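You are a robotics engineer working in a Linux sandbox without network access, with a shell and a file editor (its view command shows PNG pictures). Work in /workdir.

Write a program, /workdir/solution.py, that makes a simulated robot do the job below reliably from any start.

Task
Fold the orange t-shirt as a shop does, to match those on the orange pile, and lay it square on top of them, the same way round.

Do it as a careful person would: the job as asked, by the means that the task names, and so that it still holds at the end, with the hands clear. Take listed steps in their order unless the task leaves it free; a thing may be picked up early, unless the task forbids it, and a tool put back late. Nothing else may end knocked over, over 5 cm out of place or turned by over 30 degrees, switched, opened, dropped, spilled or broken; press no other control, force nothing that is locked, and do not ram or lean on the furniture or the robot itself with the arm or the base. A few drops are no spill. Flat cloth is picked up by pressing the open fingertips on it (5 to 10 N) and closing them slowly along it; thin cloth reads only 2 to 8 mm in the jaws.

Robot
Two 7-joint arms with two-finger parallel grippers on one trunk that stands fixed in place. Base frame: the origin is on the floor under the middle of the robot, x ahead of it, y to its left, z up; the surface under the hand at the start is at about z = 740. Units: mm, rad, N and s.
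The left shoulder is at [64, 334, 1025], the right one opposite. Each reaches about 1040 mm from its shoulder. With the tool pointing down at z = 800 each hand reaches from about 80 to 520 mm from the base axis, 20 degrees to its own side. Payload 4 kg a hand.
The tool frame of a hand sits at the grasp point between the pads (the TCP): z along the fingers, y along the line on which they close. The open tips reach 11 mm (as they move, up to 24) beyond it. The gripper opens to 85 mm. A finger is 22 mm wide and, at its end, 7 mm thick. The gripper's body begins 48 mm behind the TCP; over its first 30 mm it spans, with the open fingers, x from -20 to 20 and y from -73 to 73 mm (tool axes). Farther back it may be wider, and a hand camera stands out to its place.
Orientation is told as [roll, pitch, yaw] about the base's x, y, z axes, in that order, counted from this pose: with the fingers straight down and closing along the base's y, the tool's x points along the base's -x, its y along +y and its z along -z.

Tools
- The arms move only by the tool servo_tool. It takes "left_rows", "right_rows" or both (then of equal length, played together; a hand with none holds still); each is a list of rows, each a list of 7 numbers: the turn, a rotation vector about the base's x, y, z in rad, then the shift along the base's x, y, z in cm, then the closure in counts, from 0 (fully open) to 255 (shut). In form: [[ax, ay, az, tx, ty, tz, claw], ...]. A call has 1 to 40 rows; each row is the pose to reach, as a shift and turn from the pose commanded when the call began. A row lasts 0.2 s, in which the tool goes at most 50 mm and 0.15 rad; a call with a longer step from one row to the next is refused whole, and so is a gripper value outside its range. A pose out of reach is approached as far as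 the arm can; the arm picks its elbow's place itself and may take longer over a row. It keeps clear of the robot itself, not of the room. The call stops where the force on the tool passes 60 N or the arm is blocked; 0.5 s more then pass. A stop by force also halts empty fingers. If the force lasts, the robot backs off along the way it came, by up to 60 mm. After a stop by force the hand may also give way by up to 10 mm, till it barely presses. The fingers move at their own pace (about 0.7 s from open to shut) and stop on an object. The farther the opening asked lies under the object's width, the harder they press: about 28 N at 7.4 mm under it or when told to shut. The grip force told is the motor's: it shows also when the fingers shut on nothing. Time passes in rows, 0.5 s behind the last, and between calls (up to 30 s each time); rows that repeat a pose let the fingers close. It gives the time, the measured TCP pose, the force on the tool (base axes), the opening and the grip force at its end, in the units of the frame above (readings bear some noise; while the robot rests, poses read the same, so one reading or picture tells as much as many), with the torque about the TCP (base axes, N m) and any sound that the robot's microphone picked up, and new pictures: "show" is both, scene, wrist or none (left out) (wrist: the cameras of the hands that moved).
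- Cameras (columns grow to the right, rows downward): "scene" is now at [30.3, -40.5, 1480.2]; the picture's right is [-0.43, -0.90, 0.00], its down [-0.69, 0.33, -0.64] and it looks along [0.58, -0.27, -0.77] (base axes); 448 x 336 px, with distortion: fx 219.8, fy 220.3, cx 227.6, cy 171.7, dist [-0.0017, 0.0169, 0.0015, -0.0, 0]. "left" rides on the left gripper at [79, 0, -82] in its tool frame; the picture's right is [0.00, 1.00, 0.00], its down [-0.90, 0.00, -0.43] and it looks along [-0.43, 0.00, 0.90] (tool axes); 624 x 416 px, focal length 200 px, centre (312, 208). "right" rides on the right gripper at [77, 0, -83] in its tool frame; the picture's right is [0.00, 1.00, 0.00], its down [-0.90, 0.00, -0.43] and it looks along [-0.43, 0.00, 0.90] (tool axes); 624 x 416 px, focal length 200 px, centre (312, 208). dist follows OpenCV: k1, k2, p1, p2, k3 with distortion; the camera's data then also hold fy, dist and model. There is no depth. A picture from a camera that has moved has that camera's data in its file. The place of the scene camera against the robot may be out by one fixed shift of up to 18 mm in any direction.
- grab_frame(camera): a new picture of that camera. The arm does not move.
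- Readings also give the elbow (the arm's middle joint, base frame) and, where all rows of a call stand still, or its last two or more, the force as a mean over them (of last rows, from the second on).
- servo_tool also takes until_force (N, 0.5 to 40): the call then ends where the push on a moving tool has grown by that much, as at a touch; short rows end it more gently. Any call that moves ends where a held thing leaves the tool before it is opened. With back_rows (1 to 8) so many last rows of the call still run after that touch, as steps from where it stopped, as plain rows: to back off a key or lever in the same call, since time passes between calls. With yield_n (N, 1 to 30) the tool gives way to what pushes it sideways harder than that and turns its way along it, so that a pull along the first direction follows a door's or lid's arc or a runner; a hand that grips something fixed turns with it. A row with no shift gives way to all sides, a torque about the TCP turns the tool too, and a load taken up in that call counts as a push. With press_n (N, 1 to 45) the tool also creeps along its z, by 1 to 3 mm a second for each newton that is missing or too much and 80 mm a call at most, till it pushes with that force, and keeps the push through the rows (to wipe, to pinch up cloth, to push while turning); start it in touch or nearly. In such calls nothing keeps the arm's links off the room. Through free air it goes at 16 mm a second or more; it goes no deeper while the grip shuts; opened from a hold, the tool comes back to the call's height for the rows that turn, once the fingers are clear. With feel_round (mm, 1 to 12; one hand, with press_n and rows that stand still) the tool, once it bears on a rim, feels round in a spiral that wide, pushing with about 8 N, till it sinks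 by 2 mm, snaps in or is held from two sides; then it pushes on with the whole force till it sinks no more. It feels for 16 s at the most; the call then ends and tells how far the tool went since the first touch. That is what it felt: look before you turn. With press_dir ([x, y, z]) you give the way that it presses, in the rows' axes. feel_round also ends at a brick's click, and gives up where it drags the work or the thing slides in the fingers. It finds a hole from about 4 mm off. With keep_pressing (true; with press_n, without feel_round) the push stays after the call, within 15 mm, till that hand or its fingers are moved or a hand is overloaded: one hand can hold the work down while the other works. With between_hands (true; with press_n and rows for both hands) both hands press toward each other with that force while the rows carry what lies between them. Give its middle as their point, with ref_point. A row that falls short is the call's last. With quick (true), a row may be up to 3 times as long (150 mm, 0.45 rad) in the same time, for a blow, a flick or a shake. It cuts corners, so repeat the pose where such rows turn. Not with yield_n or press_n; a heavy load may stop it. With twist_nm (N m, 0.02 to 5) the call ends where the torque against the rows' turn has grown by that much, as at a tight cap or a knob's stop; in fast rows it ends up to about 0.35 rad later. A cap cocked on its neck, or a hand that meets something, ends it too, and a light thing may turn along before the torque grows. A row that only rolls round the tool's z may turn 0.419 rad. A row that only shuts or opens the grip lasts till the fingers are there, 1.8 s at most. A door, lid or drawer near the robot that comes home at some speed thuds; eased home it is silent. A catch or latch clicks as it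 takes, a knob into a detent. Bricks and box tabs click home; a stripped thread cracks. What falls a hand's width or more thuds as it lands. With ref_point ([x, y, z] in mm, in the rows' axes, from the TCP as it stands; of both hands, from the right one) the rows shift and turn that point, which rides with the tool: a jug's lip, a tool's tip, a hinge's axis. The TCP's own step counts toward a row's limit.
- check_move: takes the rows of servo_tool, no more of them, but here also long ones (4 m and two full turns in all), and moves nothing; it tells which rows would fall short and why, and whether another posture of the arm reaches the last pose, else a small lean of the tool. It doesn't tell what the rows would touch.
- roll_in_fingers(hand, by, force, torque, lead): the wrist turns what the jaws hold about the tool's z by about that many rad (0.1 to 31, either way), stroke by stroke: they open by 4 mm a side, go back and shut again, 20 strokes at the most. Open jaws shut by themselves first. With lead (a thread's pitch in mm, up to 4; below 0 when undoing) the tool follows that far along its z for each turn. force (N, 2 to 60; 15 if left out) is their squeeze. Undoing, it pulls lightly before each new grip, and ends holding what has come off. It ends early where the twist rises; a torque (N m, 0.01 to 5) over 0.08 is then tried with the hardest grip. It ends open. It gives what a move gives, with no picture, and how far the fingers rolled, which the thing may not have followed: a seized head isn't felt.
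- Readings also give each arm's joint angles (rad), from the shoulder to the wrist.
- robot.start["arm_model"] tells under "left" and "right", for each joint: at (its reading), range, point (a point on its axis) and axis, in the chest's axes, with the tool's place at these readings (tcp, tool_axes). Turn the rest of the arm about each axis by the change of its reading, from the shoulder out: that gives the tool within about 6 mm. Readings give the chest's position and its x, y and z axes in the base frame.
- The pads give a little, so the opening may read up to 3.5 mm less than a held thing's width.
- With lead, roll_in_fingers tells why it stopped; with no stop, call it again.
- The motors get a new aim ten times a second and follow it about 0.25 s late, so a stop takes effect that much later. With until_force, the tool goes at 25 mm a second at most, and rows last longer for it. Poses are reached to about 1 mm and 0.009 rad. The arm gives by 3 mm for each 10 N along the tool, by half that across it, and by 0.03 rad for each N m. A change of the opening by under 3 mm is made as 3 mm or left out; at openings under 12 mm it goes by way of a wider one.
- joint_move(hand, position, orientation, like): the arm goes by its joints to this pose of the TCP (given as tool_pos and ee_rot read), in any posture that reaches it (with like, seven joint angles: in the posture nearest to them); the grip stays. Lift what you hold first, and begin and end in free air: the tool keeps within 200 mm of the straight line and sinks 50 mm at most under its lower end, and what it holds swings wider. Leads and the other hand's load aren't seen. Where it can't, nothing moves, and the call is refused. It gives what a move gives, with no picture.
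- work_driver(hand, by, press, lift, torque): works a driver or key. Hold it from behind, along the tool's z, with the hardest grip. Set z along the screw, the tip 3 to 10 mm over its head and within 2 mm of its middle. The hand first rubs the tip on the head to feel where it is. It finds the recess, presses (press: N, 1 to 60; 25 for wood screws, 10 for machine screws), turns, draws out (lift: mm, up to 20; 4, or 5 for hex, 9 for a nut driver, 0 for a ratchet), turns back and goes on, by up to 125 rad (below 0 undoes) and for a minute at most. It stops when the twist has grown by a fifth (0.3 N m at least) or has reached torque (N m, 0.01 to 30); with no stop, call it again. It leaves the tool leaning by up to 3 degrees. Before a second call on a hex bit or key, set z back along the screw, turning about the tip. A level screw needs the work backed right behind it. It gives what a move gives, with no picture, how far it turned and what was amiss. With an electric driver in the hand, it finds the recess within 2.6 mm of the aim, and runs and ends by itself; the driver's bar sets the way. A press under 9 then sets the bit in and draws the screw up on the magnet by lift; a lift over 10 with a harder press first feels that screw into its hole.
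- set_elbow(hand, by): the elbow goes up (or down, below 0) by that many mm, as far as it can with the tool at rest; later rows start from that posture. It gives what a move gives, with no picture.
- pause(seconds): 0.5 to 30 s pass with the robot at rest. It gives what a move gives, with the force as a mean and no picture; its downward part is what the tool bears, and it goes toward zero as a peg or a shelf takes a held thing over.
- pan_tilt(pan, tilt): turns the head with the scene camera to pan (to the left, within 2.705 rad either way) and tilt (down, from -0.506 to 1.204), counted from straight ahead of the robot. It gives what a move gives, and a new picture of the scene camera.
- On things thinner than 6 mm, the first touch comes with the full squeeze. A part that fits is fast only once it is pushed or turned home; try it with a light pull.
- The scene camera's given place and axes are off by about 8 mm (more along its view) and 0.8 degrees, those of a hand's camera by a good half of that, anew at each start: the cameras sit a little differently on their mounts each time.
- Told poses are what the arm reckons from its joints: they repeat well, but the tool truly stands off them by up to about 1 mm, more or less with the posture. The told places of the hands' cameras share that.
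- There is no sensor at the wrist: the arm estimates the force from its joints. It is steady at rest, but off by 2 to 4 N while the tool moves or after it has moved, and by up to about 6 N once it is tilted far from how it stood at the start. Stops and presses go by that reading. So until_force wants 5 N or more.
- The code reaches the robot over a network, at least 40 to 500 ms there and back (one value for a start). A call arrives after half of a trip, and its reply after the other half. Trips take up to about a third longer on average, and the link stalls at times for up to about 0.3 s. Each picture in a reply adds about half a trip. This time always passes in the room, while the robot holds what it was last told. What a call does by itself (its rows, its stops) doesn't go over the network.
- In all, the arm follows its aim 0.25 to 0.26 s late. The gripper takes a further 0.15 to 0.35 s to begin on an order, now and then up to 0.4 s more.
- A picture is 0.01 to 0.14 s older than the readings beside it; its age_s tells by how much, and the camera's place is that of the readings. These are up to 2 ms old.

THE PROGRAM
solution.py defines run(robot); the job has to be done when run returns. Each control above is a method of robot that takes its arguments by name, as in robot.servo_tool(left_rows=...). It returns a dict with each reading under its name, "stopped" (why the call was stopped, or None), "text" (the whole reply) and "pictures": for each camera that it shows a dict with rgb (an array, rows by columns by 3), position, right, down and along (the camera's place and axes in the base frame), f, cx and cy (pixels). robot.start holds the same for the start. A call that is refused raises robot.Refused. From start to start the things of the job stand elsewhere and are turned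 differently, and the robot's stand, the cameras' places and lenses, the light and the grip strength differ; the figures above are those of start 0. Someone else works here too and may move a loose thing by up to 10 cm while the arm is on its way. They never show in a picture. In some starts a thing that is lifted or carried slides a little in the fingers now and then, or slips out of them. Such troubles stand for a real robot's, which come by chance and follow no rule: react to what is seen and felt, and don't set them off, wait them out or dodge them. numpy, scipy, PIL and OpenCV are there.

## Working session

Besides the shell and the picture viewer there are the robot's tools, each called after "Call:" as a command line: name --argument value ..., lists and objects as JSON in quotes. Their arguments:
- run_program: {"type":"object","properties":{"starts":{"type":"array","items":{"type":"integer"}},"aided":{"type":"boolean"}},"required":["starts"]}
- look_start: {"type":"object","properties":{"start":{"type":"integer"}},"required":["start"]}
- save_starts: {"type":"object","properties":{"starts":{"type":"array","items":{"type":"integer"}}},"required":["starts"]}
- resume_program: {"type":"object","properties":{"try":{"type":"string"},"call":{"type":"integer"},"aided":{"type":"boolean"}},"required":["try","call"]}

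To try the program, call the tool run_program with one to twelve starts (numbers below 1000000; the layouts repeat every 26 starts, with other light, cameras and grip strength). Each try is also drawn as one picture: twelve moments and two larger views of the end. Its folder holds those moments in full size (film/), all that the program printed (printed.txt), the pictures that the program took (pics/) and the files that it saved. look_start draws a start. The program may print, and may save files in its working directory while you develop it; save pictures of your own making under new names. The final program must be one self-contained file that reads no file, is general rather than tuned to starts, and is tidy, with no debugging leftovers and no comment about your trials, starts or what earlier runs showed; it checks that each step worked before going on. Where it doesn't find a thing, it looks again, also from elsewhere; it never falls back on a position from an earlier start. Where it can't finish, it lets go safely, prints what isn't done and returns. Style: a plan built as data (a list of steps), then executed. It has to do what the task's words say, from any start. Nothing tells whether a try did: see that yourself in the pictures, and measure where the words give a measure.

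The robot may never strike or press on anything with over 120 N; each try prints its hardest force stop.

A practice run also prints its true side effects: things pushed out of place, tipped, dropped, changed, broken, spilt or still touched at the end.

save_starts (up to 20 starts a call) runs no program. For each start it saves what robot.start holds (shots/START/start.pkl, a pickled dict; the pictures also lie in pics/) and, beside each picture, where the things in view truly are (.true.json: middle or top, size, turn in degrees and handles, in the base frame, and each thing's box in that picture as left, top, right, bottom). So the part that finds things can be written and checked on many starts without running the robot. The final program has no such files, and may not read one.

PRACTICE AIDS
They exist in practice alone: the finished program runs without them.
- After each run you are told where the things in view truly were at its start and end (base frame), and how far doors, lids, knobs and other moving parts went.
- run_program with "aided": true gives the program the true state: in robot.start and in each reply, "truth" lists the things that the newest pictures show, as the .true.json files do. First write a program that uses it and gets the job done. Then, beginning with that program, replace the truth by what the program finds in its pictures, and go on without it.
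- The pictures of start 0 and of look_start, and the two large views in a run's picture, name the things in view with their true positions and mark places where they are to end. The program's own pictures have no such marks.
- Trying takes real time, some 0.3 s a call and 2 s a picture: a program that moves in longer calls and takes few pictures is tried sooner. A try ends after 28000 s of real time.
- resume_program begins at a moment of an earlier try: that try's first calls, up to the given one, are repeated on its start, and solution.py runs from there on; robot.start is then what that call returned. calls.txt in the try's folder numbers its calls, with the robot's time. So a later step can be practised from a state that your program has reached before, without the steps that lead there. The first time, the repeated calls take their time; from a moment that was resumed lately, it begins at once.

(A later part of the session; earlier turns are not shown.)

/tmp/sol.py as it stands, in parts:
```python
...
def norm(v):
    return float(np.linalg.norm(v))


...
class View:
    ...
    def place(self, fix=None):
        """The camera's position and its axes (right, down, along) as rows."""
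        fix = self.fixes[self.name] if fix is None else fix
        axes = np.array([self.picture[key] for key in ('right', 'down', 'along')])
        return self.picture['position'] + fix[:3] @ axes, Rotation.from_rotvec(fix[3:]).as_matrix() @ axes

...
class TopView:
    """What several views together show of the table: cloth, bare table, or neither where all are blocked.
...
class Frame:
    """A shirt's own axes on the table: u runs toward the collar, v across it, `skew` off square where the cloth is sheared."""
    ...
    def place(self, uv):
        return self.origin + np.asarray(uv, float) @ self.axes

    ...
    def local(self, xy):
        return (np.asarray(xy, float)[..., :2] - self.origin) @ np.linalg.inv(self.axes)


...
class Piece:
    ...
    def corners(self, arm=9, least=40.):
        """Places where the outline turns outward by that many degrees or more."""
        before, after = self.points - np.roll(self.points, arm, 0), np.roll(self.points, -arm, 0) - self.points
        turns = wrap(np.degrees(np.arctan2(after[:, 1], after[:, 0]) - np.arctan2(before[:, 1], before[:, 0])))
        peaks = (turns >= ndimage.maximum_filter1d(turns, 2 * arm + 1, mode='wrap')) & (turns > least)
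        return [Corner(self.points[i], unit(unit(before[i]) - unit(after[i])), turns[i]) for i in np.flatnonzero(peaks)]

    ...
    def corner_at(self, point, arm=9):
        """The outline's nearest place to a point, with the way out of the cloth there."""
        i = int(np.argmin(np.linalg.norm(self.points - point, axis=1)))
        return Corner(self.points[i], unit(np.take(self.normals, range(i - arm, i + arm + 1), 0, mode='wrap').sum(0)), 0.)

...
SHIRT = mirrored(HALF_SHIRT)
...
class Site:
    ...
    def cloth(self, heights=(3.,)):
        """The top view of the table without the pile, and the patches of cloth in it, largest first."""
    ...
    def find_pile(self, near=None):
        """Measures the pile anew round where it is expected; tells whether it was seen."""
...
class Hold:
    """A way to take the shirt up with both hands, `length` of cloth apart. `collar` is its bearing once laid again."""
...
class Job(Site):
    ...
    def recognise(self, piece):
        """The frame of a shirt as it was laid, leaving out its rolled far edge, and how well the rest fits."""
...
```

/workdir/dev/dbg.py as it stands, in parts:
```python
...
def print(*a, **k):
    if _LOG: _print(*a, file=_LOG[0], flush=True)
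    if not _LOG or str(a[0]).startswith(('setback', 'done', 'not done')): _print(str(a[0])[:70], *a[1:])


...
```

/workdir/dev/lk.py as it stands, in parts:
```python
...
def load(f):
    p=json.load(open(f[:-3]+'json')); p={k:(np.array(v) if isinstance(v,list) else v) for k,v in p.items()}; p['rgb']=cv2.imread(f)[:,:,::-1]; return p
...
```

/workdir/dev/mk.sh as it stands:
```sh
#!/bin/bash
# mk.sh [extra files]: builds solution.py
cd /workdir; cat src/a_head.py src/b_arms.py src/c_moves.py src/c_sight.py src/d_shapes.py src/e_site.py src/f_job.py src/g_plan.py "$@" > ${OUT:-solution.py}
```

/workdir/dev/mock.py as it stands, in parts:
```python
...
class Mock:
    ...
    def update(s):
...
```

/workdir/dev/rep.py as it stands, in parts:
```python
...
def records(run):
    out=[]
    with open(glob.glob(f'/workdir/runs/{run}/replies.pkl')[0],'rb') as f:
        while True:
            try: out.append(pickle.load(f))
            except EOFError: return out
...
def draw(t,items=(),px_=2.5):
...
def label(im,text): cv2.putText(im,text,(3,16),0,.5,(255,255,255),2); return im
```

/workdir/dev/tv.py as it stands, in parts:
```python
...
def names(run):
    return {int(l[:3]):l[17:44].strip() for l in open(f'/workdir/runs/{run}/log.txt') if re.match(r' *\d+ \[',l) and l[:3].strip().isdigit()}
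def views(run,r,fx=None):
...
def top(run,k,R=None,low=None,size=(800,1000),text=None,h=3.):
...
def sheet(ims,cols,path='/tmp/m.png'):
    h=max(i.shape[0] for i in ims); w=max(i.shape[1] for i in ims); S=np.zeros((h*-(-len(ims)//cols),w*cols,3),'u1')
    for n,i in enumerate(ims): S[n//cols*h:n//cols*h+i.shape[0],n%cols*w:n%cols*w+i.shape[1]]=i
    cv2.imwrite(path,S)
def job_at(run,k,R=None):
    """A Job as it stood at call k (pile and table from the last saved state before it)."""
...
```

View /tmp/m.png

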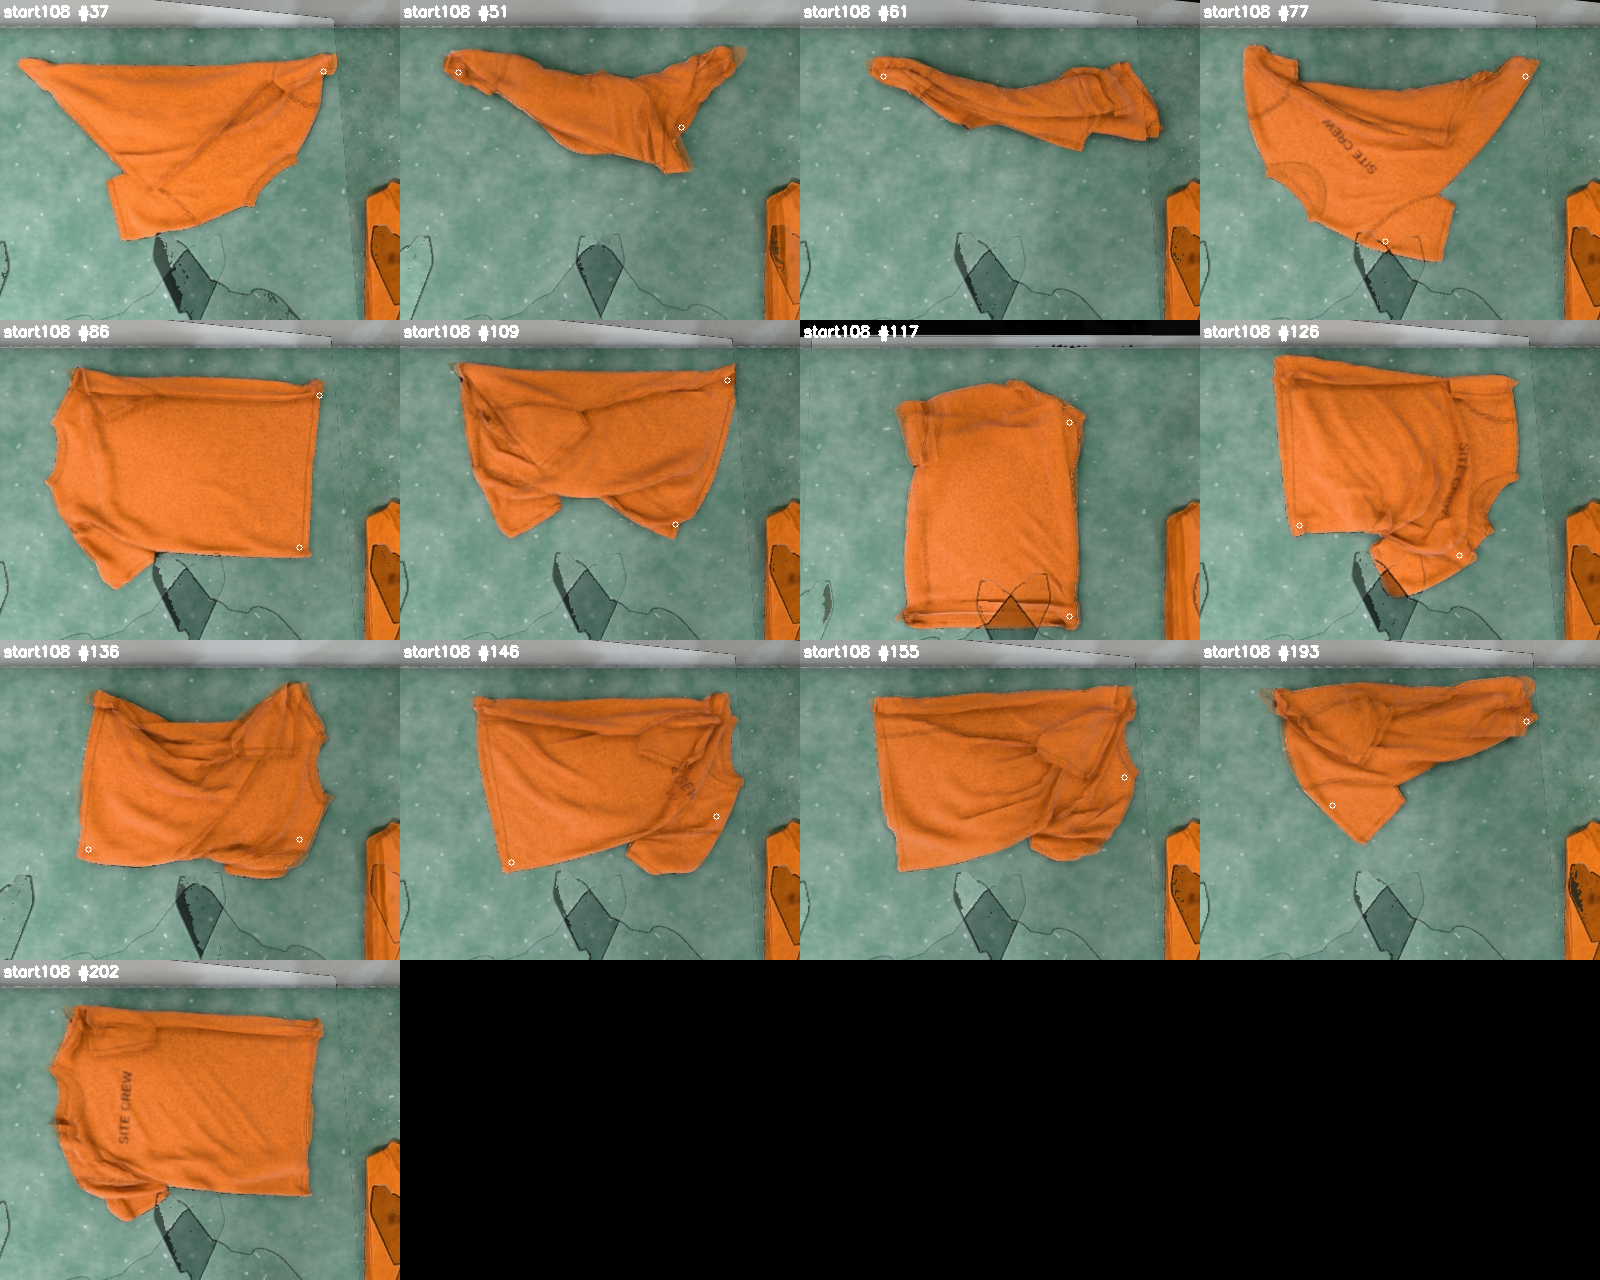

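```bash
cd /workdir; python dev/tv.py 030_start114; sed -n '/^ 37 /,/^ 39 /p' runs/030_start108/log.txt | cut -c1-150
```

```text
 37 [ 862|110.0] open_out/look               l[536, 682, 1150] F3 g85.1 r[535, 122, 1150] F2 g85.1  pic
      . fit (Fr(412,-124,-0.7) 0.785) 
      . find_pile True Fr(412,-124,-0.7)
      . fit (Fr(1069,700,-137.2) 0.773) 
      . shows_print False 
      . fullness 0.908 
      . choose_hold None 
 38 [ 866|112.7] open_out/hang               r[512, -15, 1150] F2 g85.1  
 39 [ 868|113.9] open_out/hang               r[489, -154, 1150] F1 g85.1  
```

View /tmp/m.png

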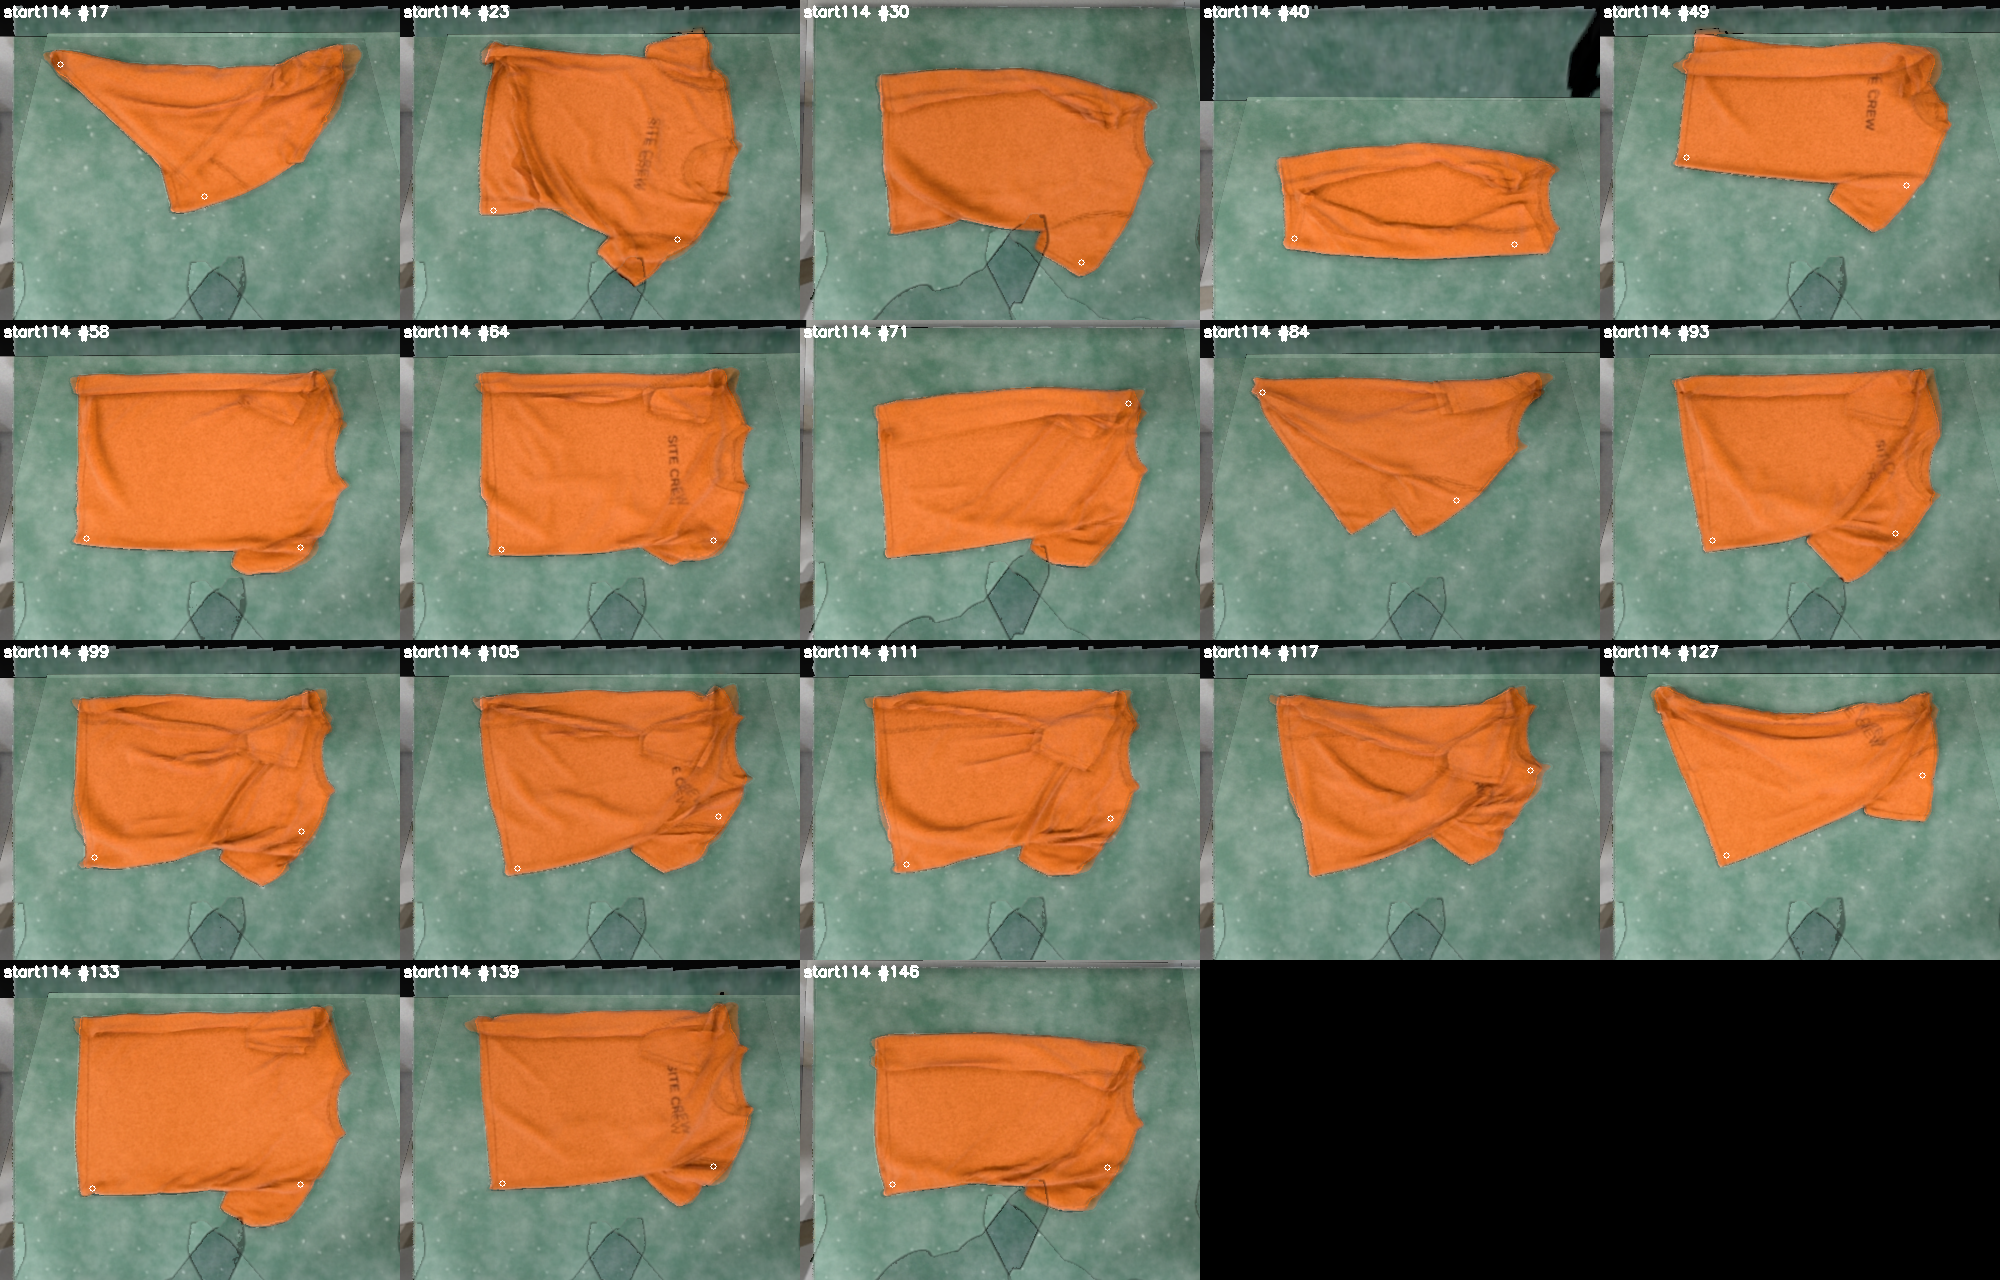

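```bash
cd /workdir; sed -n '/^ 71 /,/^ 72 /p;/^146 /,/^147 /p' runs/030_start114/log.txt | cut -c1-120; for r in runs/029_* runs/030_*; do echo -n "${r#runs/}: "; awk '/shows_print/{p=($3=="True")?"P":"-"} /fullness/{f=f" "$3} /choose_hold/{c=($3=="None")?"N":$4; printf "[%s%s>%s%s] ",p,f,c,($7=="last=True")?"!":""; f="";p=""} /\. hang/{printf "H "} /== step 4/{printf "OK(%s) ",f; f=""} /setback/{printf "X(%s) ",f; f=""}' $r/log.txt | sed 's/\.0//g'; echo; done | cut -c1-330
```

```text
 71 [2896|287.2] finish_flap/look            l[555, 380, 1151] F2 g85.3 r[555, -180, 1150] F4 g85.3  pic
      . fit (Fr(708,425,-83.4) 0.631) 
      . fit (Fr(688,436,-85.3) 0.683) 
      . spine (Fr(706,425,-86.9) 637 0.683) 
      . border [144, 146] 
      . shows_print False 
setback: the shirt does not lie flat
 72 [2898|289.4] _run_code/let_go            l[555, 381, 1150] F2 g85.3 r[555, -180, 1150] F4 g85.3  
146 [5431|602.0] finish_flap/look            l[571, 381, 1150] F2 g84.8 r[570, -180, 1151] F3 g85.3  pic
      . fit (Fr(721,435,-85.5) 0.478) 
      . fit (Fr(691,445,-88.4) 0.675) 
      . spine (Fr(720,435,-91.0) 639 0.675) 
      . border [148, 137] 
      . shows_print False 
setback: the shirt does not lie flat
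147 [5434|604.2] _run_code/let_go            l[572, 381, 1150] F2 g84.8 r[570, -180, 1150] F4 g85.3  
029_start10: [>N] H [- 0.848>-90] [P 0.971>-90!] OK( 0.87) 
029_start18: [>N] H [- 0.919>-90] [P 0.362 0.986>-90!] OK( 1) 
029_start22: [>N] X() [>N] H [- 0.852 0.633>-90] [P 0.75 0.739>-90!] OK( 0.841) 
029_start23: [>N] H [- 0.821>-90] [P 0.25 1>-90!] OK( 0.957) 
029_start24: [>N] H [- 0.903>-90] [P 0.913>-90!] OK( 0.942) 
029_start26: [>N] H [- 0.853>-90] [P 0.971>-90!] OK( 1) X() X() [->-90] [- 1>-90] [P 0.197 0.783>-90!] OK( 0.826) 
029_start33: [>N] H [- 0.881>-90] [P 0.913>-90!] OK( 1) 
029_start34: [>N] H [- 0.891>-90] [P 0.986>-90!] OK( 1) 
029_start38: [>N] H [- 0.855>-90] [P 0.957>-90!] OK( 1) 
029_start39: [>N] H [- 0.87>-90] [P 1>-90!] OK( 1) 
029_start42: [>N] H [- 0.779>-90] [P 0.957>-90!] OK( 1) X() 
029_start45: [>N] H [- 0.838>-90] [P 0.768>-90!] OK( 1) 
030_start104: [>N] H [- 0.746>-90] [P 0.185 0.884>-90!] OK( 0.928) 
030_start105: [>N] H [- 0.851>-90] [P 0.367 0.986>-90!] X() [- 0.295 0.826>-90] [P 0.298 0.942>-90!] OK( 0.986) 
030_start106: [>N] H [- 0.652>-90] [P 0.246 0.957>-90!] OK( 1) 
030_start107: [>N] H [- 0.797>-90] [P>N] H [- 0.971>-90] [P 0.174 0.971>-90!] OK( 0.971) 
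030_start108: [>N] X() [>N] H [- 0.908>N] H [>-90] [>N] H [P 0.87>90] [- 0.913 0.365>0] X() [>N] H [- 0.739 0.242>0] [- 0.13 0.609>-90] [P>None] [- 0.242 0.783>-90] [- 0.242 0.855>-90] [- 0.242 0.812>-90] X() [>N] H [- 0.985>90] 
030_start109: [>N] H [- 0.826>-90] [P 0.29 1>-90!] OK( 1) 
030_start110: [>N] H [- 0.233 1>-90] [->N] X() [>N] H [- 0.551>90] [>N] H [- 0.841>90] [P 1>90] [- 1>90] [P 0.986 0.29>0] [P 0.145 0.594>-90] [- 0.941>-90] X() [>N] H [->-90] [- 0.8>-90] [P 0.913 0.203>-90] [->N] H [- 0.17 0.986>-90] [P 0.913>-90!] OK( 1) 
030_start111: [>N] H [- 0.87>-90] [P 0.957>-90!] OK( 0.971) 
030_start112: [>N] H [- 0.923>-90] [P 0.957>-90!] OK( 0.986) 
030_start113: [>N] H [- 0.866>-90] [P 1>-90!] OK( 0.986) 
030_start114: [>N] H [- 0.652>-90] [P 0.696>-90!] OK( 0.957) X() X() [- 0.594>-90] [P 1>-90] [- 0.841>-90] [P 0.339 0.754>-90!] X() X() [- 0.942>-90] H [- 0.483>-90] [- 0.565>-90] [P 0.855>-90] [- 0.217 0.754>-90] [- 0.233 0.768>-90] [- 0.242 0.71>-90] H [- 0.266 0.855>-90] [- 0.322 0.971>-90] [P 0.754>-90!] X() X() [- 0.87>-90]
030_start115: [>N] H [- 0.242 0.739>-90] [- 0.957>-90] [P 0.2 1>-90!] OK( 1) X() X() [->N] H [->90] [->None] [P 0.928 0.275>0] [P 0.725 0.333>-90] [- 0.971>-90] [P 0.971>-90!] OK( 1) 
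```

```bash
cd /workdir; cat > /tmp/v.py <<'E'
import sys; sys.path.insert(0,'/workdir/dev')
from tv import *
run='030_start114'; R=records(run)
ims=[cv2.resize(top(run,k,R,low=(330,-330),size=(650,850)),None,fx=2,fy=2,interpolation=cv2.INTER_CUBIC) for k in (58,64,71,146)]
sheet(ims,2)
E
python /tmp/v.py
```

```text
(no output)
```

View /tmp/m.png

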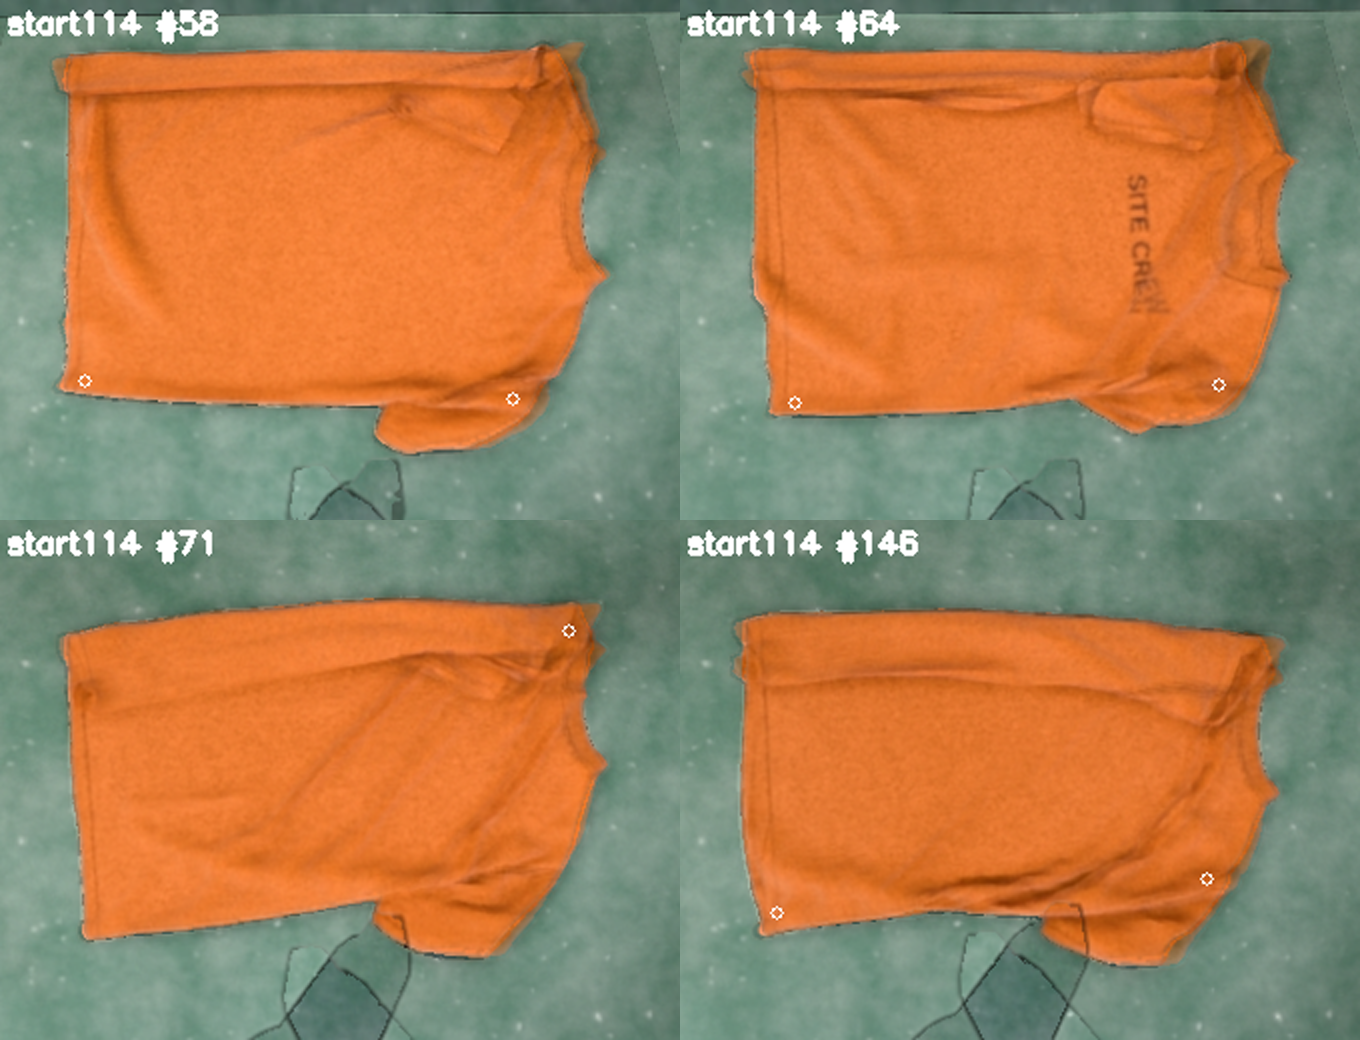

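```bash
cd /workdir; ls runs/030_start104 runs/030_start104/film; cat dev/end.py; cat dev/final.py
```

```text
runs/030_start104:
calls.txt
film
film.png
log.txt
pics
printed.txt
replies.pkl
solution.py
state_0.pkl
state_28.pkl
state_32.pkl
state_36.pkl
state_4.pkl
state_43.pkl
state_48.pkl
state_5.pkl
state_62.pkl
state_67.pkl
state_75.pkl
state_87.pkl

runs/030_start104/film:
00_0s.png
01_22s.png
02_46s.png
03_75s.png
04_105s.png
05_122s.png
06_147s.png
07_159s.png
08_195s.png
09_240s.png
10_268s.png
11_302s.png
"""end.py runs: rectified right-wrist view of the last look, in the frame of the pile as the program measured it (or given x,y,yaw)."""
import sys; sys.path.insert(0,'/workdir/dev')
from drift import *
def pic(run,k,f,R,h=56.):
    r=[x for x in R if x[0]==k][0][3]; V=[v for v in views(run,r) if v.name=='right'][0]
    uv=m.level_grid((-230,-190),(230,190),h,1.); c,rr,_=V.lookup(np.dstack([f.place(uv[...,:2]),uv[...,2]])); im=cv2.remap(V.rgb,c,rr,cv2.INTER_CUBIC)
    g=np.log(np.maximum(im[...,0],1)+5); hp=g-cv2.GaussianBlur(g,(0,0),25); im=np.clip(im*np.exp(1.*hp)[...,None],0,255).astype('u1')[...,::-1].copy()
    px=lambda p:tuple(int(x) for x in (np.array(p)+(230,190))[::-1])
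    cv2.polylines(im,[np.array([px(p) for p in m.FOLDED.polygon])],True,(255,255,255),1)
    pc=m.TopView([V],f.origin-450,f.origin+450,(h,)).pieces()[0]; uv=f.local(pc.points); print('%-13s'%run,k,'outline',ii(uv.min(0)),ii(uv.max(0)),'size',ii(np.ptp(uv,axis=0)))
    return label(np.ascontiguousarray(im[::-1,::-1]),f'{run} #{k}')
if __name__=='__main__':
    ims=[]
    for a in sys.argv[1:]:
        run,_,t=a.partition(':'); R=records(run); k=max(x[0] for x in R if x[3].get('pictures'))
        if t: x,y,yaw=map(float,t.split(',')); f=m.Frame(np.array([x,y]),yaw+90)
        else: f=state(run,max(int(re.findall(r'(\d+)\.pkl',p)[0]) for p in glob.glob(f'/workdir/runs/{run}/state_*.pkl')))[1]['pile']
        ims.append(pic(run,k,f,R))
    sheet(ims,5)
"""final.py runs: the shirt's true rectangle in the frame of the pile's top shirt, at the last picture."""
import sys; sys.path.insert(0,'/workdir/dev')
from tv import *
def rel(r):
    T=shirt(r); P=sorted([t for t in r['truth'] if t['name'].startswith('folded')],key=lambda t:t['centre'][2])
    if not T or not P: return 'unseen'
    f=m.Frame(np.array(P[-1]['centre'][:2]),P[-1]['yaw']+90); c=f.local(np.array(T['corners']))
    s=np.linalg.norm(c-np.roll(c,1,0),axis=1); e=c[0]-c[1]
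    return 'u %4.0f %4.0f v %4.0f %4.0f size %3.0fx%3.0f turn %5.1f neck %s z%.0f top %.0f | tips %s hem %s'%(np.sort(c[:,0])[:2].mean()+186,np.sort(c[:,0])[2:].mean()-186,np.sort(c[:,1])[:2].mean()+143,np.sort(c[:,1])[2:].mean()-143,
        s.max(),s.min(),m.wrap(m.bearing(e),90),f.local(T['neck']).astype(int).tolist(),T['neck'][2],T['top_z'],f.local(np.array(T['own_corners'][2:])).astype(int).tolist(),f.local(np.array(T['own_corners'][:2])).astype(int).tolist())
if __name__=='__main__':
    for run in sys.argv[1:]:
        R=[x for x in records(run) if x[3].get('truth') and x[3].get('pictures')]
        print('%-12s'%run,rel(R[-1][3]))
```

```bash
cd /workdir; cat runs/030_start104/printed.txt | head; python dev/final.py $(cd runs; ls -d 029_*); python dev/end.py $(for s in 104 105 106 107 109 111 112 113 115; do echo 030_start$s; done)
```

```text
done
029_start10  u   10  -57 v   -1  -12 size 321x276 turn  -0.6 neck [146, -5] z781 top 837 | tips [[-77, -123], [14, 96]] hem [[71, 23], [109, -109]]
029_start18  u   10  -36 v   -5   -7 size 329x278 turn  -0.0 neck [176, 7] z781 top 817 | tips [[39, -18], [36, 93]] hem [[71, 5], [97, -62]]
029_start22  u    5  -35 v   27   -2 size 343x236 turn  -0.1 neck [166, 29] z781 top 817 | tips [[-61, 13], [-10, 27]] hem [[87, 51], [71, -12]]
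029_start23  u   13  -31 v   -7   -7 size 344x280 turn  -0.4 neck [179, -2] z781 top 818 | tips [[46, -51], [-1, 64]] hem [[86, 22], [88, -35]]
029_start24  u    3  -44 v  -15  -14 size 335x284 turn  -0.2 neck [158, -13] z781 top 815 | tips [[7, -28], [75, 90]] hem [[80, -18], [101, -94]]
029_start26  u    3  -43 v    8    4 size 336x268 turn  -0.4 neck [162, -1] z781 top 824 | tips [[79, -93], [9, 150]] hem [[82, 41], [83, -62]]
029_start33  u    8  -31 v    7   -3 size 344x272 turn   3.2 neck [173, 14] z781 top 820 | tips [[-53, -116], [61, 136]] hem [[91, -3], [57, -113]]
029_start34  u   11  -34 v   -6   -8 size 333x272 turn   0.4 neck [171, 21] z781 top 816 | tips [[35, -23], [53, 123]] hem [[96, 16], [108, -40]]
029_start38  u   12  -29 v    9    8 size 343x285 turn   0.6 neck [173, 29] z781 top 816 | tips [[-36, -79], [56, 105]] hem [[65, -57], [93, -117]]
029_start39  u    8  -33 v   -4  -13 size 336x275 turn   1.6 neck [164, 8] z781 top 818 | tips [[-2, -21], [-34, 50]] hem [[93, 2], [99, -50]]
029_start42  u    1  -27 v   -1   -8 size 347x271 turn  -2.8 neck [172, -2] z781 top 814 | tips [[43, -71], [48, 72]] hem [[93, 18], [60, -37]]
029_start45  u   14  -22 v   -7  -10 size 342x281 turn   1.0 neck [189, 6] z779 top 816 | tips [[25, -30], [84, 119]] hem [[72, -24], [97, -80]]
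030_start104  87 outline [-188, -150] [187, 149] size [375, 299]
030_start105  91 outline [-184, -147] [191, 157] size [375, 303]
030_start106  81 outline [-190, -154] [187, 150] size [377, 304]
030_start107  97 outline [-184, -149] [189, 149] size [373, 299]
030_start109  84 outline [-186, -151] [187, 144] size [373, 295]
030_start111  83 outline [-186, -147] [187, 153] size [373, 300]
030_start112  86 outline [-189, -151] [181, 151] size [370, 303]
030_start113  80 outline [-184, -150] [178, 148] size [361, 298]
030_start115  191 outline [-185, -147] [177, 150] size [362, 297]
```

View /tmp/m.png

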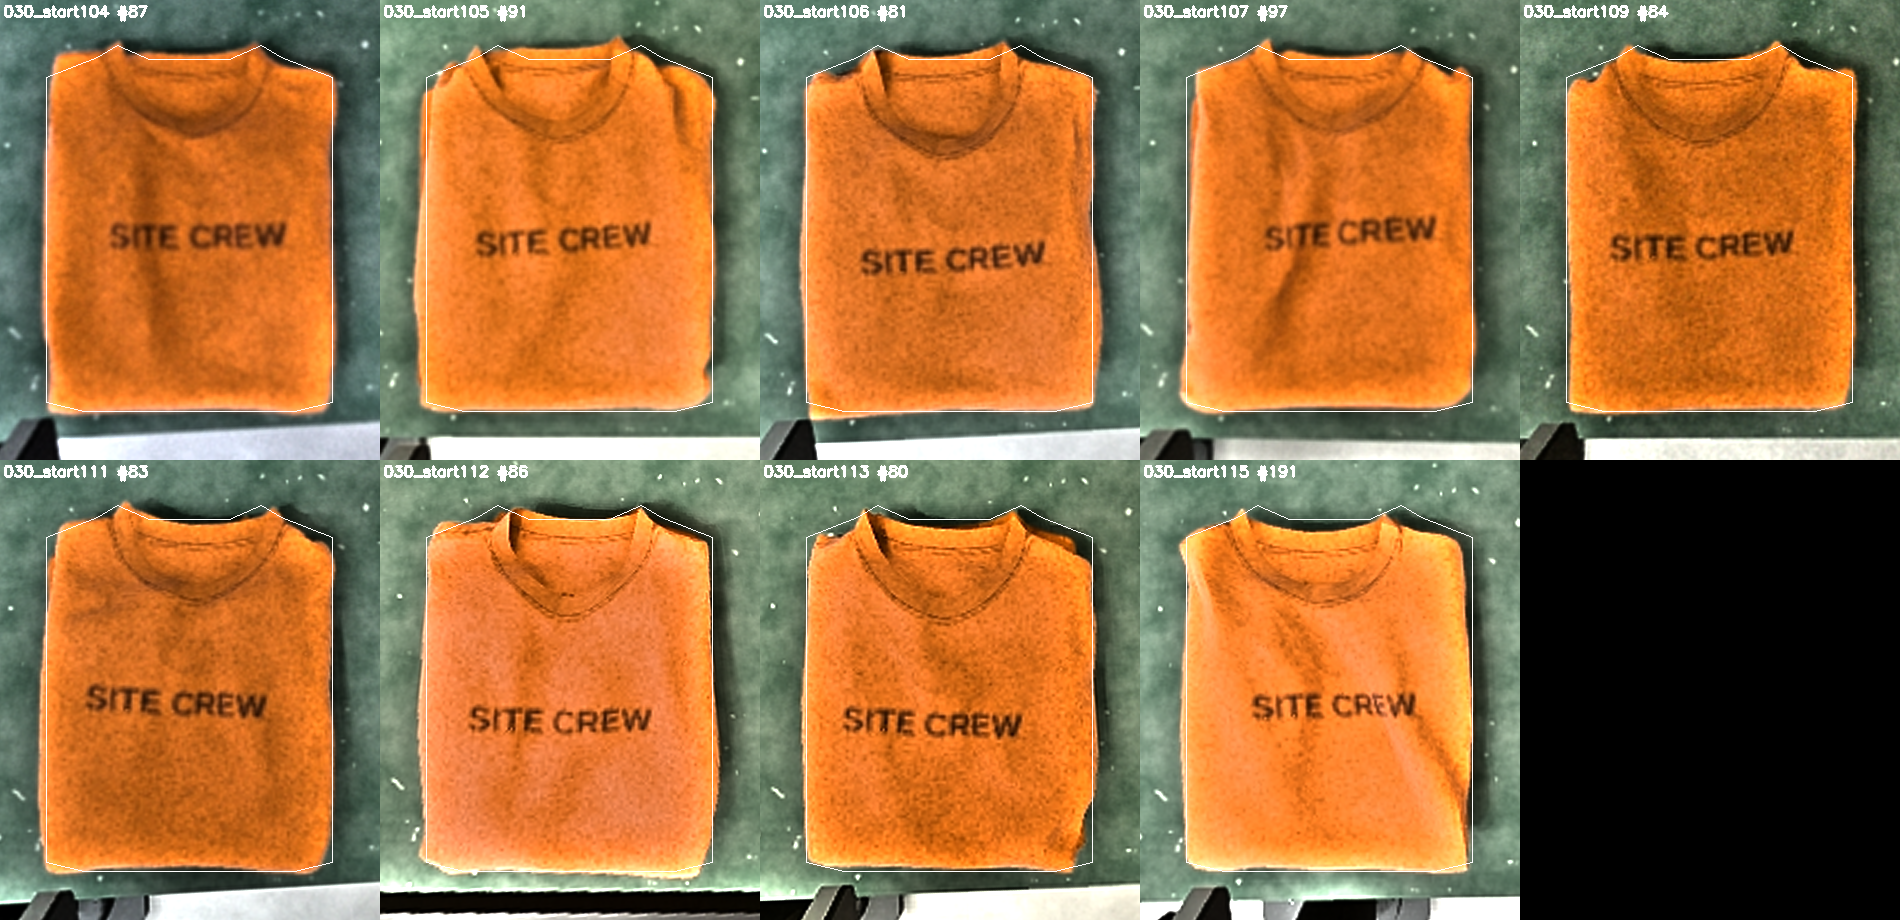

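```bash
cd /workdir; ls runs | sed 's/_.*//' | uniq -c | tr '\n' ' '; echo; cat > dev/seq.py <<'E'
"""seq.py runs: the sequence of holds in each run."""
import sys,re
for run in sys.argv[1:]:
    out=[];f=[];p='';hand=None;last=0
    for l in open(f'/workdir/runs/{run}/log.txt'):
        w=l.split()
        if re.match(r' *\d+ \[',l):
            last=int(w[0])
            if 'hang/pinch' in l and hand is None:
                mm=re.search(r' ([lr])\[',l[20:]); hand=mm.group(1) if mm else None
        elif 'shows_print' in l: p='P' if w[2]=='True' else '-'
        elif 'fullness' in l: f.append(float(w[2]))
        elif 'choose_hold' in l:
            c='N' if w[2]=='None' else w[3].replace('.0','')
            out.append(f"[{p}{'%.0f'%(100*max(f)) if f else ''}>{c}{'!' if 'last=True' in l else ''}]"); f=[];p=''
        elif '. hang' in l: out.append(f'H{hand}#{last}'); hand=None
        elif '== step 4' in l: out.append('OK'); f=[];p=''
        elif 'setback' in l: out.append('X'); f=[];p='';hand=None
        elif l.startswith('done'): out.append('DONE')
    print(run.replace('start',''),' '.join(out))
E
python dev/seq.py $(cd runs; ls -d 01[5-9]_* 02[0-8]_* 030_* | while read r; do [ -f $r/log.txt ] && echo $r; done) | grep -E ">90|>0|Hr|H.*H" | cut -c1-300
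```

```text
      1 002       1 004       3 005       1 006       1 007       1 008       1 009       1 010       1 011       1 012       1 013       1 014       1 015       1 016       1 017       1 018       1 019       1 020       1 021       1 022       1 023      12 024       1 025      12 026      12 027      12 028      12 029      12 030 
027_3 [>N] Hl#12 [-87>-90] [>N] Hl#30 [-27>-90] X [>N] Hl#48 [>N] Hl#59 [-32>90] [-42>90] [-44>90]
027_4 [>N] Hl#19 [>N] Hl#30 [-94>90] [P90>0] [-56>-90] [>None] [->None] [>None] [->N] Hl#93
028_1 [>N] Hl#13 [-88>-90] [P100>-90!] OK X X [>N] Hl#82 [-64>-90] [-22>None] [P>None] [-68>-90] [P70>N] Hl#120 [P81>90]
028_14 [>N] Hl#13 [-69>-90] [P84>-90!] OK X X [>N] Hl#79 [>90] [>N] Hl#96 [-98>90] [P>None] [->N] X [>N]
028_29 [>N] Hl#12 [-59>-90] [P91>-90!] X X [-100>-90] [P100>-90!] X X [-74>-90] [P99>-90!] X X [-72>-90] Hl#78 [-77>-90] [-58>-90] [-80>-90] [P70>-90] [P70>-90] [-65>-90] [-71>-90] Hr#133 [>-90]
028_5 [>N] Hl#15 [-86>-90] [P96>-90!] OK X X [>N] Hl#57 [-41>90] [-81>0] [-74>-90] [P99>-90!] OK DONE
028_9 [>N] Hl#12 [-86>-90] [P99>-90!] X X [-100>-90] [P81>-90!] OK X X [>N] Hl#113 [>N] Hl#124 [-80>-90] [P97>-90!] OK
030_107 [>N] Hl#12 [-80>-90] [P>N] Hr#29 [-97>-90] [P97>-90!] OK DONE
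030_108 [>N] X [>N] Hl#33 [-91>N] Hl#47 [>-90] [>N] Hl#73 [P87>90] [-91>0] X [>N] Hl#105 [-74>0] [-61>-90] [P>None] [-78>-90] [-86>-90] [-81>-90] X [>N] Hl#189 [-98>90]
030_110 [>N] Hl#23 [-100>-90] [->N] X [>N] Hl#54 [-55>90] [>N] Hl#80 [-84>90] [P100>90] [-100>90] [P99>0] [P59>-90] [-94>-90] X [>N] Hl#140 [->-90] [-80>-90] [P91>-90] [->N] Hr#173 [-99>-90] [P91>-90!] OK
030_114 [>N] Hl#13 [-65>-90] [P70>-90!] OK X X [-59>-90] [P100>-90] [-84>-90] [P75>-90!] X X [-94>-90] Hr#80 [-48>-90] [-56>-90] [P86>-90] [-75>-90] [-77>-90] [-71>-90] Hr#123 [-86>-90] [-97>-90] [P75>-90!] X X [-87>-90]
030_115 [>N] Hl#23 [-74>-90] [-96>-90] [P100>-90!] OK X X [>N] Hl#74 [->90] [->None] [P93>0] [P72>-90] [-97>-90] [P97>-90!] OK DONE
```

```bash
cd /workdir; cat > dev/lays.py <<'E'
"""lays.py runs: caches, for each side hold, the outline and frame it was chosen from and the outcome."""
import sys; sys.path.insert(0,'/workdir/dev')
from tv import *
out=[]
for run in sys.argv[1:]:
    R=records(run); L=open(f'/workdir/runs/{run}/log.txt').read().split('\n'); k=0; fits=[]; f=[]; items=[]; P=False
    for l in L:
        w=l.split()
        if re.match(r' *\d+ \[',l):
            if 'pic' in w[-1]: k=int(w[0]); fits=[]; f=[]; P=False
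        elif '. fit' in l: fits.append([float(x) for x in re.findall(r'-?\d+\.?\d*',l)])
        elif 'shows_print' in l: P=w[2]=='True'
        elif 'fullness' in l:
            f.append(float(w[2]))
            if items and items[-1].get('after') is None and items[-1]['k']!=k: items[-1]['k2']=k
            if items and items[-1].get('k2')==k: items[-1]['after']=max(f)
        elif '. hang' in l and items and items[-1].get('after') is None: items[-1]['after']=-1
        elif 'choose_hold Hold(collar -90' in l:
            g=[np.array([float(a),float(b)]) for a,b in re.findall(r'\[(-?\d+), (-?\d+)\]',l)]
            if items and items[-1].get('after') is None: items[-1]['after']=-1
            items.append(dict(run=run,k=k,grips=g,span=float(re.findall(r'span (\d+)',l)[0]),before=max(f) if f else 0,last='last=True' in l,P=P))
    for it in items:
        j=job_at(run,it['k'],R); j.find_pile(); t,(pc,*_)=j.cloth(); j.shirt=None
        it['frame'],it['score']=j.recognise(pc); it['piece']=pc.__dict__; it['frame']=it['frame'].__dict__ if it['frame'] else None
        out.append(it)
pickle.dump(out,open('/tmp/lays.pkl','wb'))
E
time OMP_NUM_THREADS=1 python dev/lays.py $(cd runs; ls -d 028_* 029_* 030_*)
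cat > /tmp/an.py <<'E'
import sys; sys.path.insert(0,'/workdir/dev')
from tv import *
D=pickle.load(open('/tmp/lays.pkl','rb')); rows=[]
for it in D:
    if not it['frame'] or it['score']<.3: continue
    pc=object.__new__(m.Piece); pc.__dict__.update(it['piece']); fr=m.Frame(**it['frame']); g=it['grips'][1]
    side=np.sign(fr.local(g)[1]); tip=fr.place((668,75*side))
    cs=[c for c in pc.corners(4,30.) if m.norm(c.point-tip)<45]
    if not cs: rows.append((0,it,None)); continue
    c=min(cs,key=lambda c:m.norm(c.point-tip)); e=pc.corner_at(g).point
    rows.append((m.norm(e-c.point),it,(m.norm(c.point-tip),c.turn)))
for d,it,x in sorted(rows,key=lambda r:r[0]): print('%s#%d:%.0f/%.0f %.0f>%.0f%s'%(it['run'].replace('start','')[1:],it['k'],d,it['span'],100*it['before'],100*(it.get('after') or -1),'P' if it['P'] else ''),end=' | ')
E
python /tmp/an.py
```

```text
28_1#23:0/555 100>96P | 28_1#86:0/555 64>22 | 28_1#107:0/555 68>70 | 28_14#17:0/546 69>84 | 28_14#23:0/555 84>100P | 28_29#16:0/549 59>91 | 28_29#82:0/569 77>58 | 28_29#95:0/555 80>70 | 28_29#101:0/555 70>70P | 28_29#107:0/555 70>65P | 28_29#113:0/555 65>71 | 28_30#29:0/564 0>80 | 28_43#29:0/555 75>97 | 28_5#72:0/558 74>99 | 28_9#23:0/555 99>100P | 28_9#33:0/566 100>81 | 29_10#23:0/555 97>87P | 29_18#23:0/556 99>100P | 29_22#27:0/542 85>75 | 29_26#23:0/555 97>100P | 29_26#54:0/558 100>78 | 29_33#23:0/555 91>100P | 29_38#23:0/555 96>100P | 29_39#23:0/555 100>100P | 29_42#24:0/555 96>100P | 29_45#23:0/555 77>100P | 30_104#24:0/555 88>93P | 30_105#17:0/555 85>99 | 30_105#29:0/556 83>94 | 30_106#23:0/555 96>100P | 30_108#117:0/555 61>78 | 30_108#136:0/555 78>86 | 30_108#146:0/555 86>81 | 30_108#155:0/555 81>-100 | 30_109#25:0/555 100>100P | 30_110#109:0/555 59>94P | 30_110#144:0/587 0>80 | 30_110#150:0/478 80>91 |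 30_110#156:0/554 91>-100P | 30_111#25:0/555 96>97P | 30_112#22:0/555 92>96 | 30_112#29:0/555 96>99P | 30_114#17:0/555 65>70 | 30_114#23:0/529 70>96P | 30_114#43:0/563 59>100 | 30_114#84:0/571 48>56 | 30_114#99:0/555 86>75P | 30_114#105:0/555 75>77 | 30_114#111:0/555 77>71 | 30_114#117:0/555 71>-100 | 30_114#149:0/555 87>-100 | 30_115#27:0/555 74>96 | 30_115#96:0/557 72>97P | 30_110#27:138/564 100>-100 | 30_114#93:145/518 56>86 | 30_105#23:148/555 99>83P | 28_29#55:153/555 99>72P | 28_9#128:157/555 80>97 | 30_114#74:158/563 94>-100 | 28_11#27:164/555 81>96 | 29_22#33:164/555 75>84P | 30_113#23:167/555 100>99P | 30_114#133:167/555 97>75 | 28_9#134:167/569 97>84P | 30_105#35:172/568 94>99P | 28_29#23:173/555 91>100P | 30_114#64:176/555 75>94P | 28_5#25:176/555 96>100P | 30_107#33:177/570 97>97 | 28_29#49:177/555 74>99 | 30_110#177:178/555 99>91 | 30_107#16:179/555 80>-100 | 29_23#24:179/555 100>96P | 30_114#139:181/555 75>87P | 28_25#25:181/569 97>91P | 28_5#78:182/559 99>100P | 28_43#43:182/571 88>99P | 28_29#65:182/555 72>-100 | 29_24#19:183/555 90>91 | 29_42#16:183/555 78>96 | 28_46#16:184/555 92>96 | 30_106#17:185/555 65>96 | 30_115#39:185/556 100>100P | 28_29#39:185/565 100>74P | 29_23#18:186/555 82>100 | 30_113#16:186/555 87>100 | 28_2#23:187/555 90>87P | 30_104#17:187/555 75>88 | 30_114#49:188/569 100>84P | 30_115#109:188/555 97>100P | 30_109#19:188/562 83>100 | 29_18#17:188/556 92>99 | 29_10#17:189/555 85>97 | 28_2#17:189/559 87>90 | 28_15#17:190/555 86>99 | 28_29#33:190/567 100>100 | 28_11#40:191/560 100>97P | 30_110#119:191/555 94>-100 | 30_114#58:192/555 84>75 | 29_34#22:192/555 89>99 | 29_45#16:193/555 84>77 | 29_33#16:193/555 88>91 | 29_39#17:194/555 87>100 | 28_25#19:194/555 87>97 | 28_30#39:194/556 80>80 | 28_9#16:194/555 86>99 | 28_30#49:197/559 80>81P | 29_26#17:198/555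 85>97 | 28_5#19:198/555 86>96 | 28_29#119:198/555 71>-100 | 30_111#16:198/565 87>96 | 29_38#17:199/555 86>96 | 29_34#28:199/555 99>100P | 28_1#17:199/555 88>100 | 29_26#60:200/558 78>83P | 30_115#102:202/555 97>97 | 28_9#39:202/570 81>91P | 28_46#22:202/570 96>86P | 30_115#33:203/555 96>100 | 30_107#39:204/555 97>97P | 28_43#36:204/568 97>88 | 28_11#34:204/558 96>100 | 30_110#183:205/555 91>100P | 28_15#23:206/570 99>91P | 30_114#127:212/555 86>97 | 29_24#25:214/555 91>94P | 28_29#89:287/555 58>80 | 28_29#137:380/555 0>-100 | 
real	1m46.013s
user	1m43.759s
sys	0m1.629s
```

```bash
cd /workdir; cat > /tmp/an2.py <<'E'
import sys; sys.path.insert(0,'/workdir/dev')
from tv import *
D=pickle.load(open('/tmp/lays.pkl','rb')); ims=[]
want=['28_29#82','28_29#95','28_29#101','28_29#107','28_29#113','29_18#23','29_10#23','29_33#23','30_108#136','30_108#146','30_114#84','30_114#93','30_114#99','30_114#105','30_114#111','30_114#17']
for it in D:
    n='%s#%d'%(it['run'].replace('start','')[1:],it['k'])
    if n not in want: continue
    j=job_at(it['run'],it['k']); t=m.TopView(j.views,(280,-400+j.middle-70),(1000,500+j.middle-70))
    pc=object.__new__(m.Piece); pc.__dict__.update(it['piece']); fr=m.Frame(**it['frame'])
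    items=[('ring',g,(255,255,255)) for g in it['grips']]+[('ring',c.point,(255,0,0)) for c in pc.corners(4,30.)]+[('ring',p,(0,255,255)) for p in fr.place(m.SHIRT.polygon)]
    ims.append(label(draw(t,items),n))
sheet(ims,4)
E
python /tmp/an2.py
```

```text
(no output)
```

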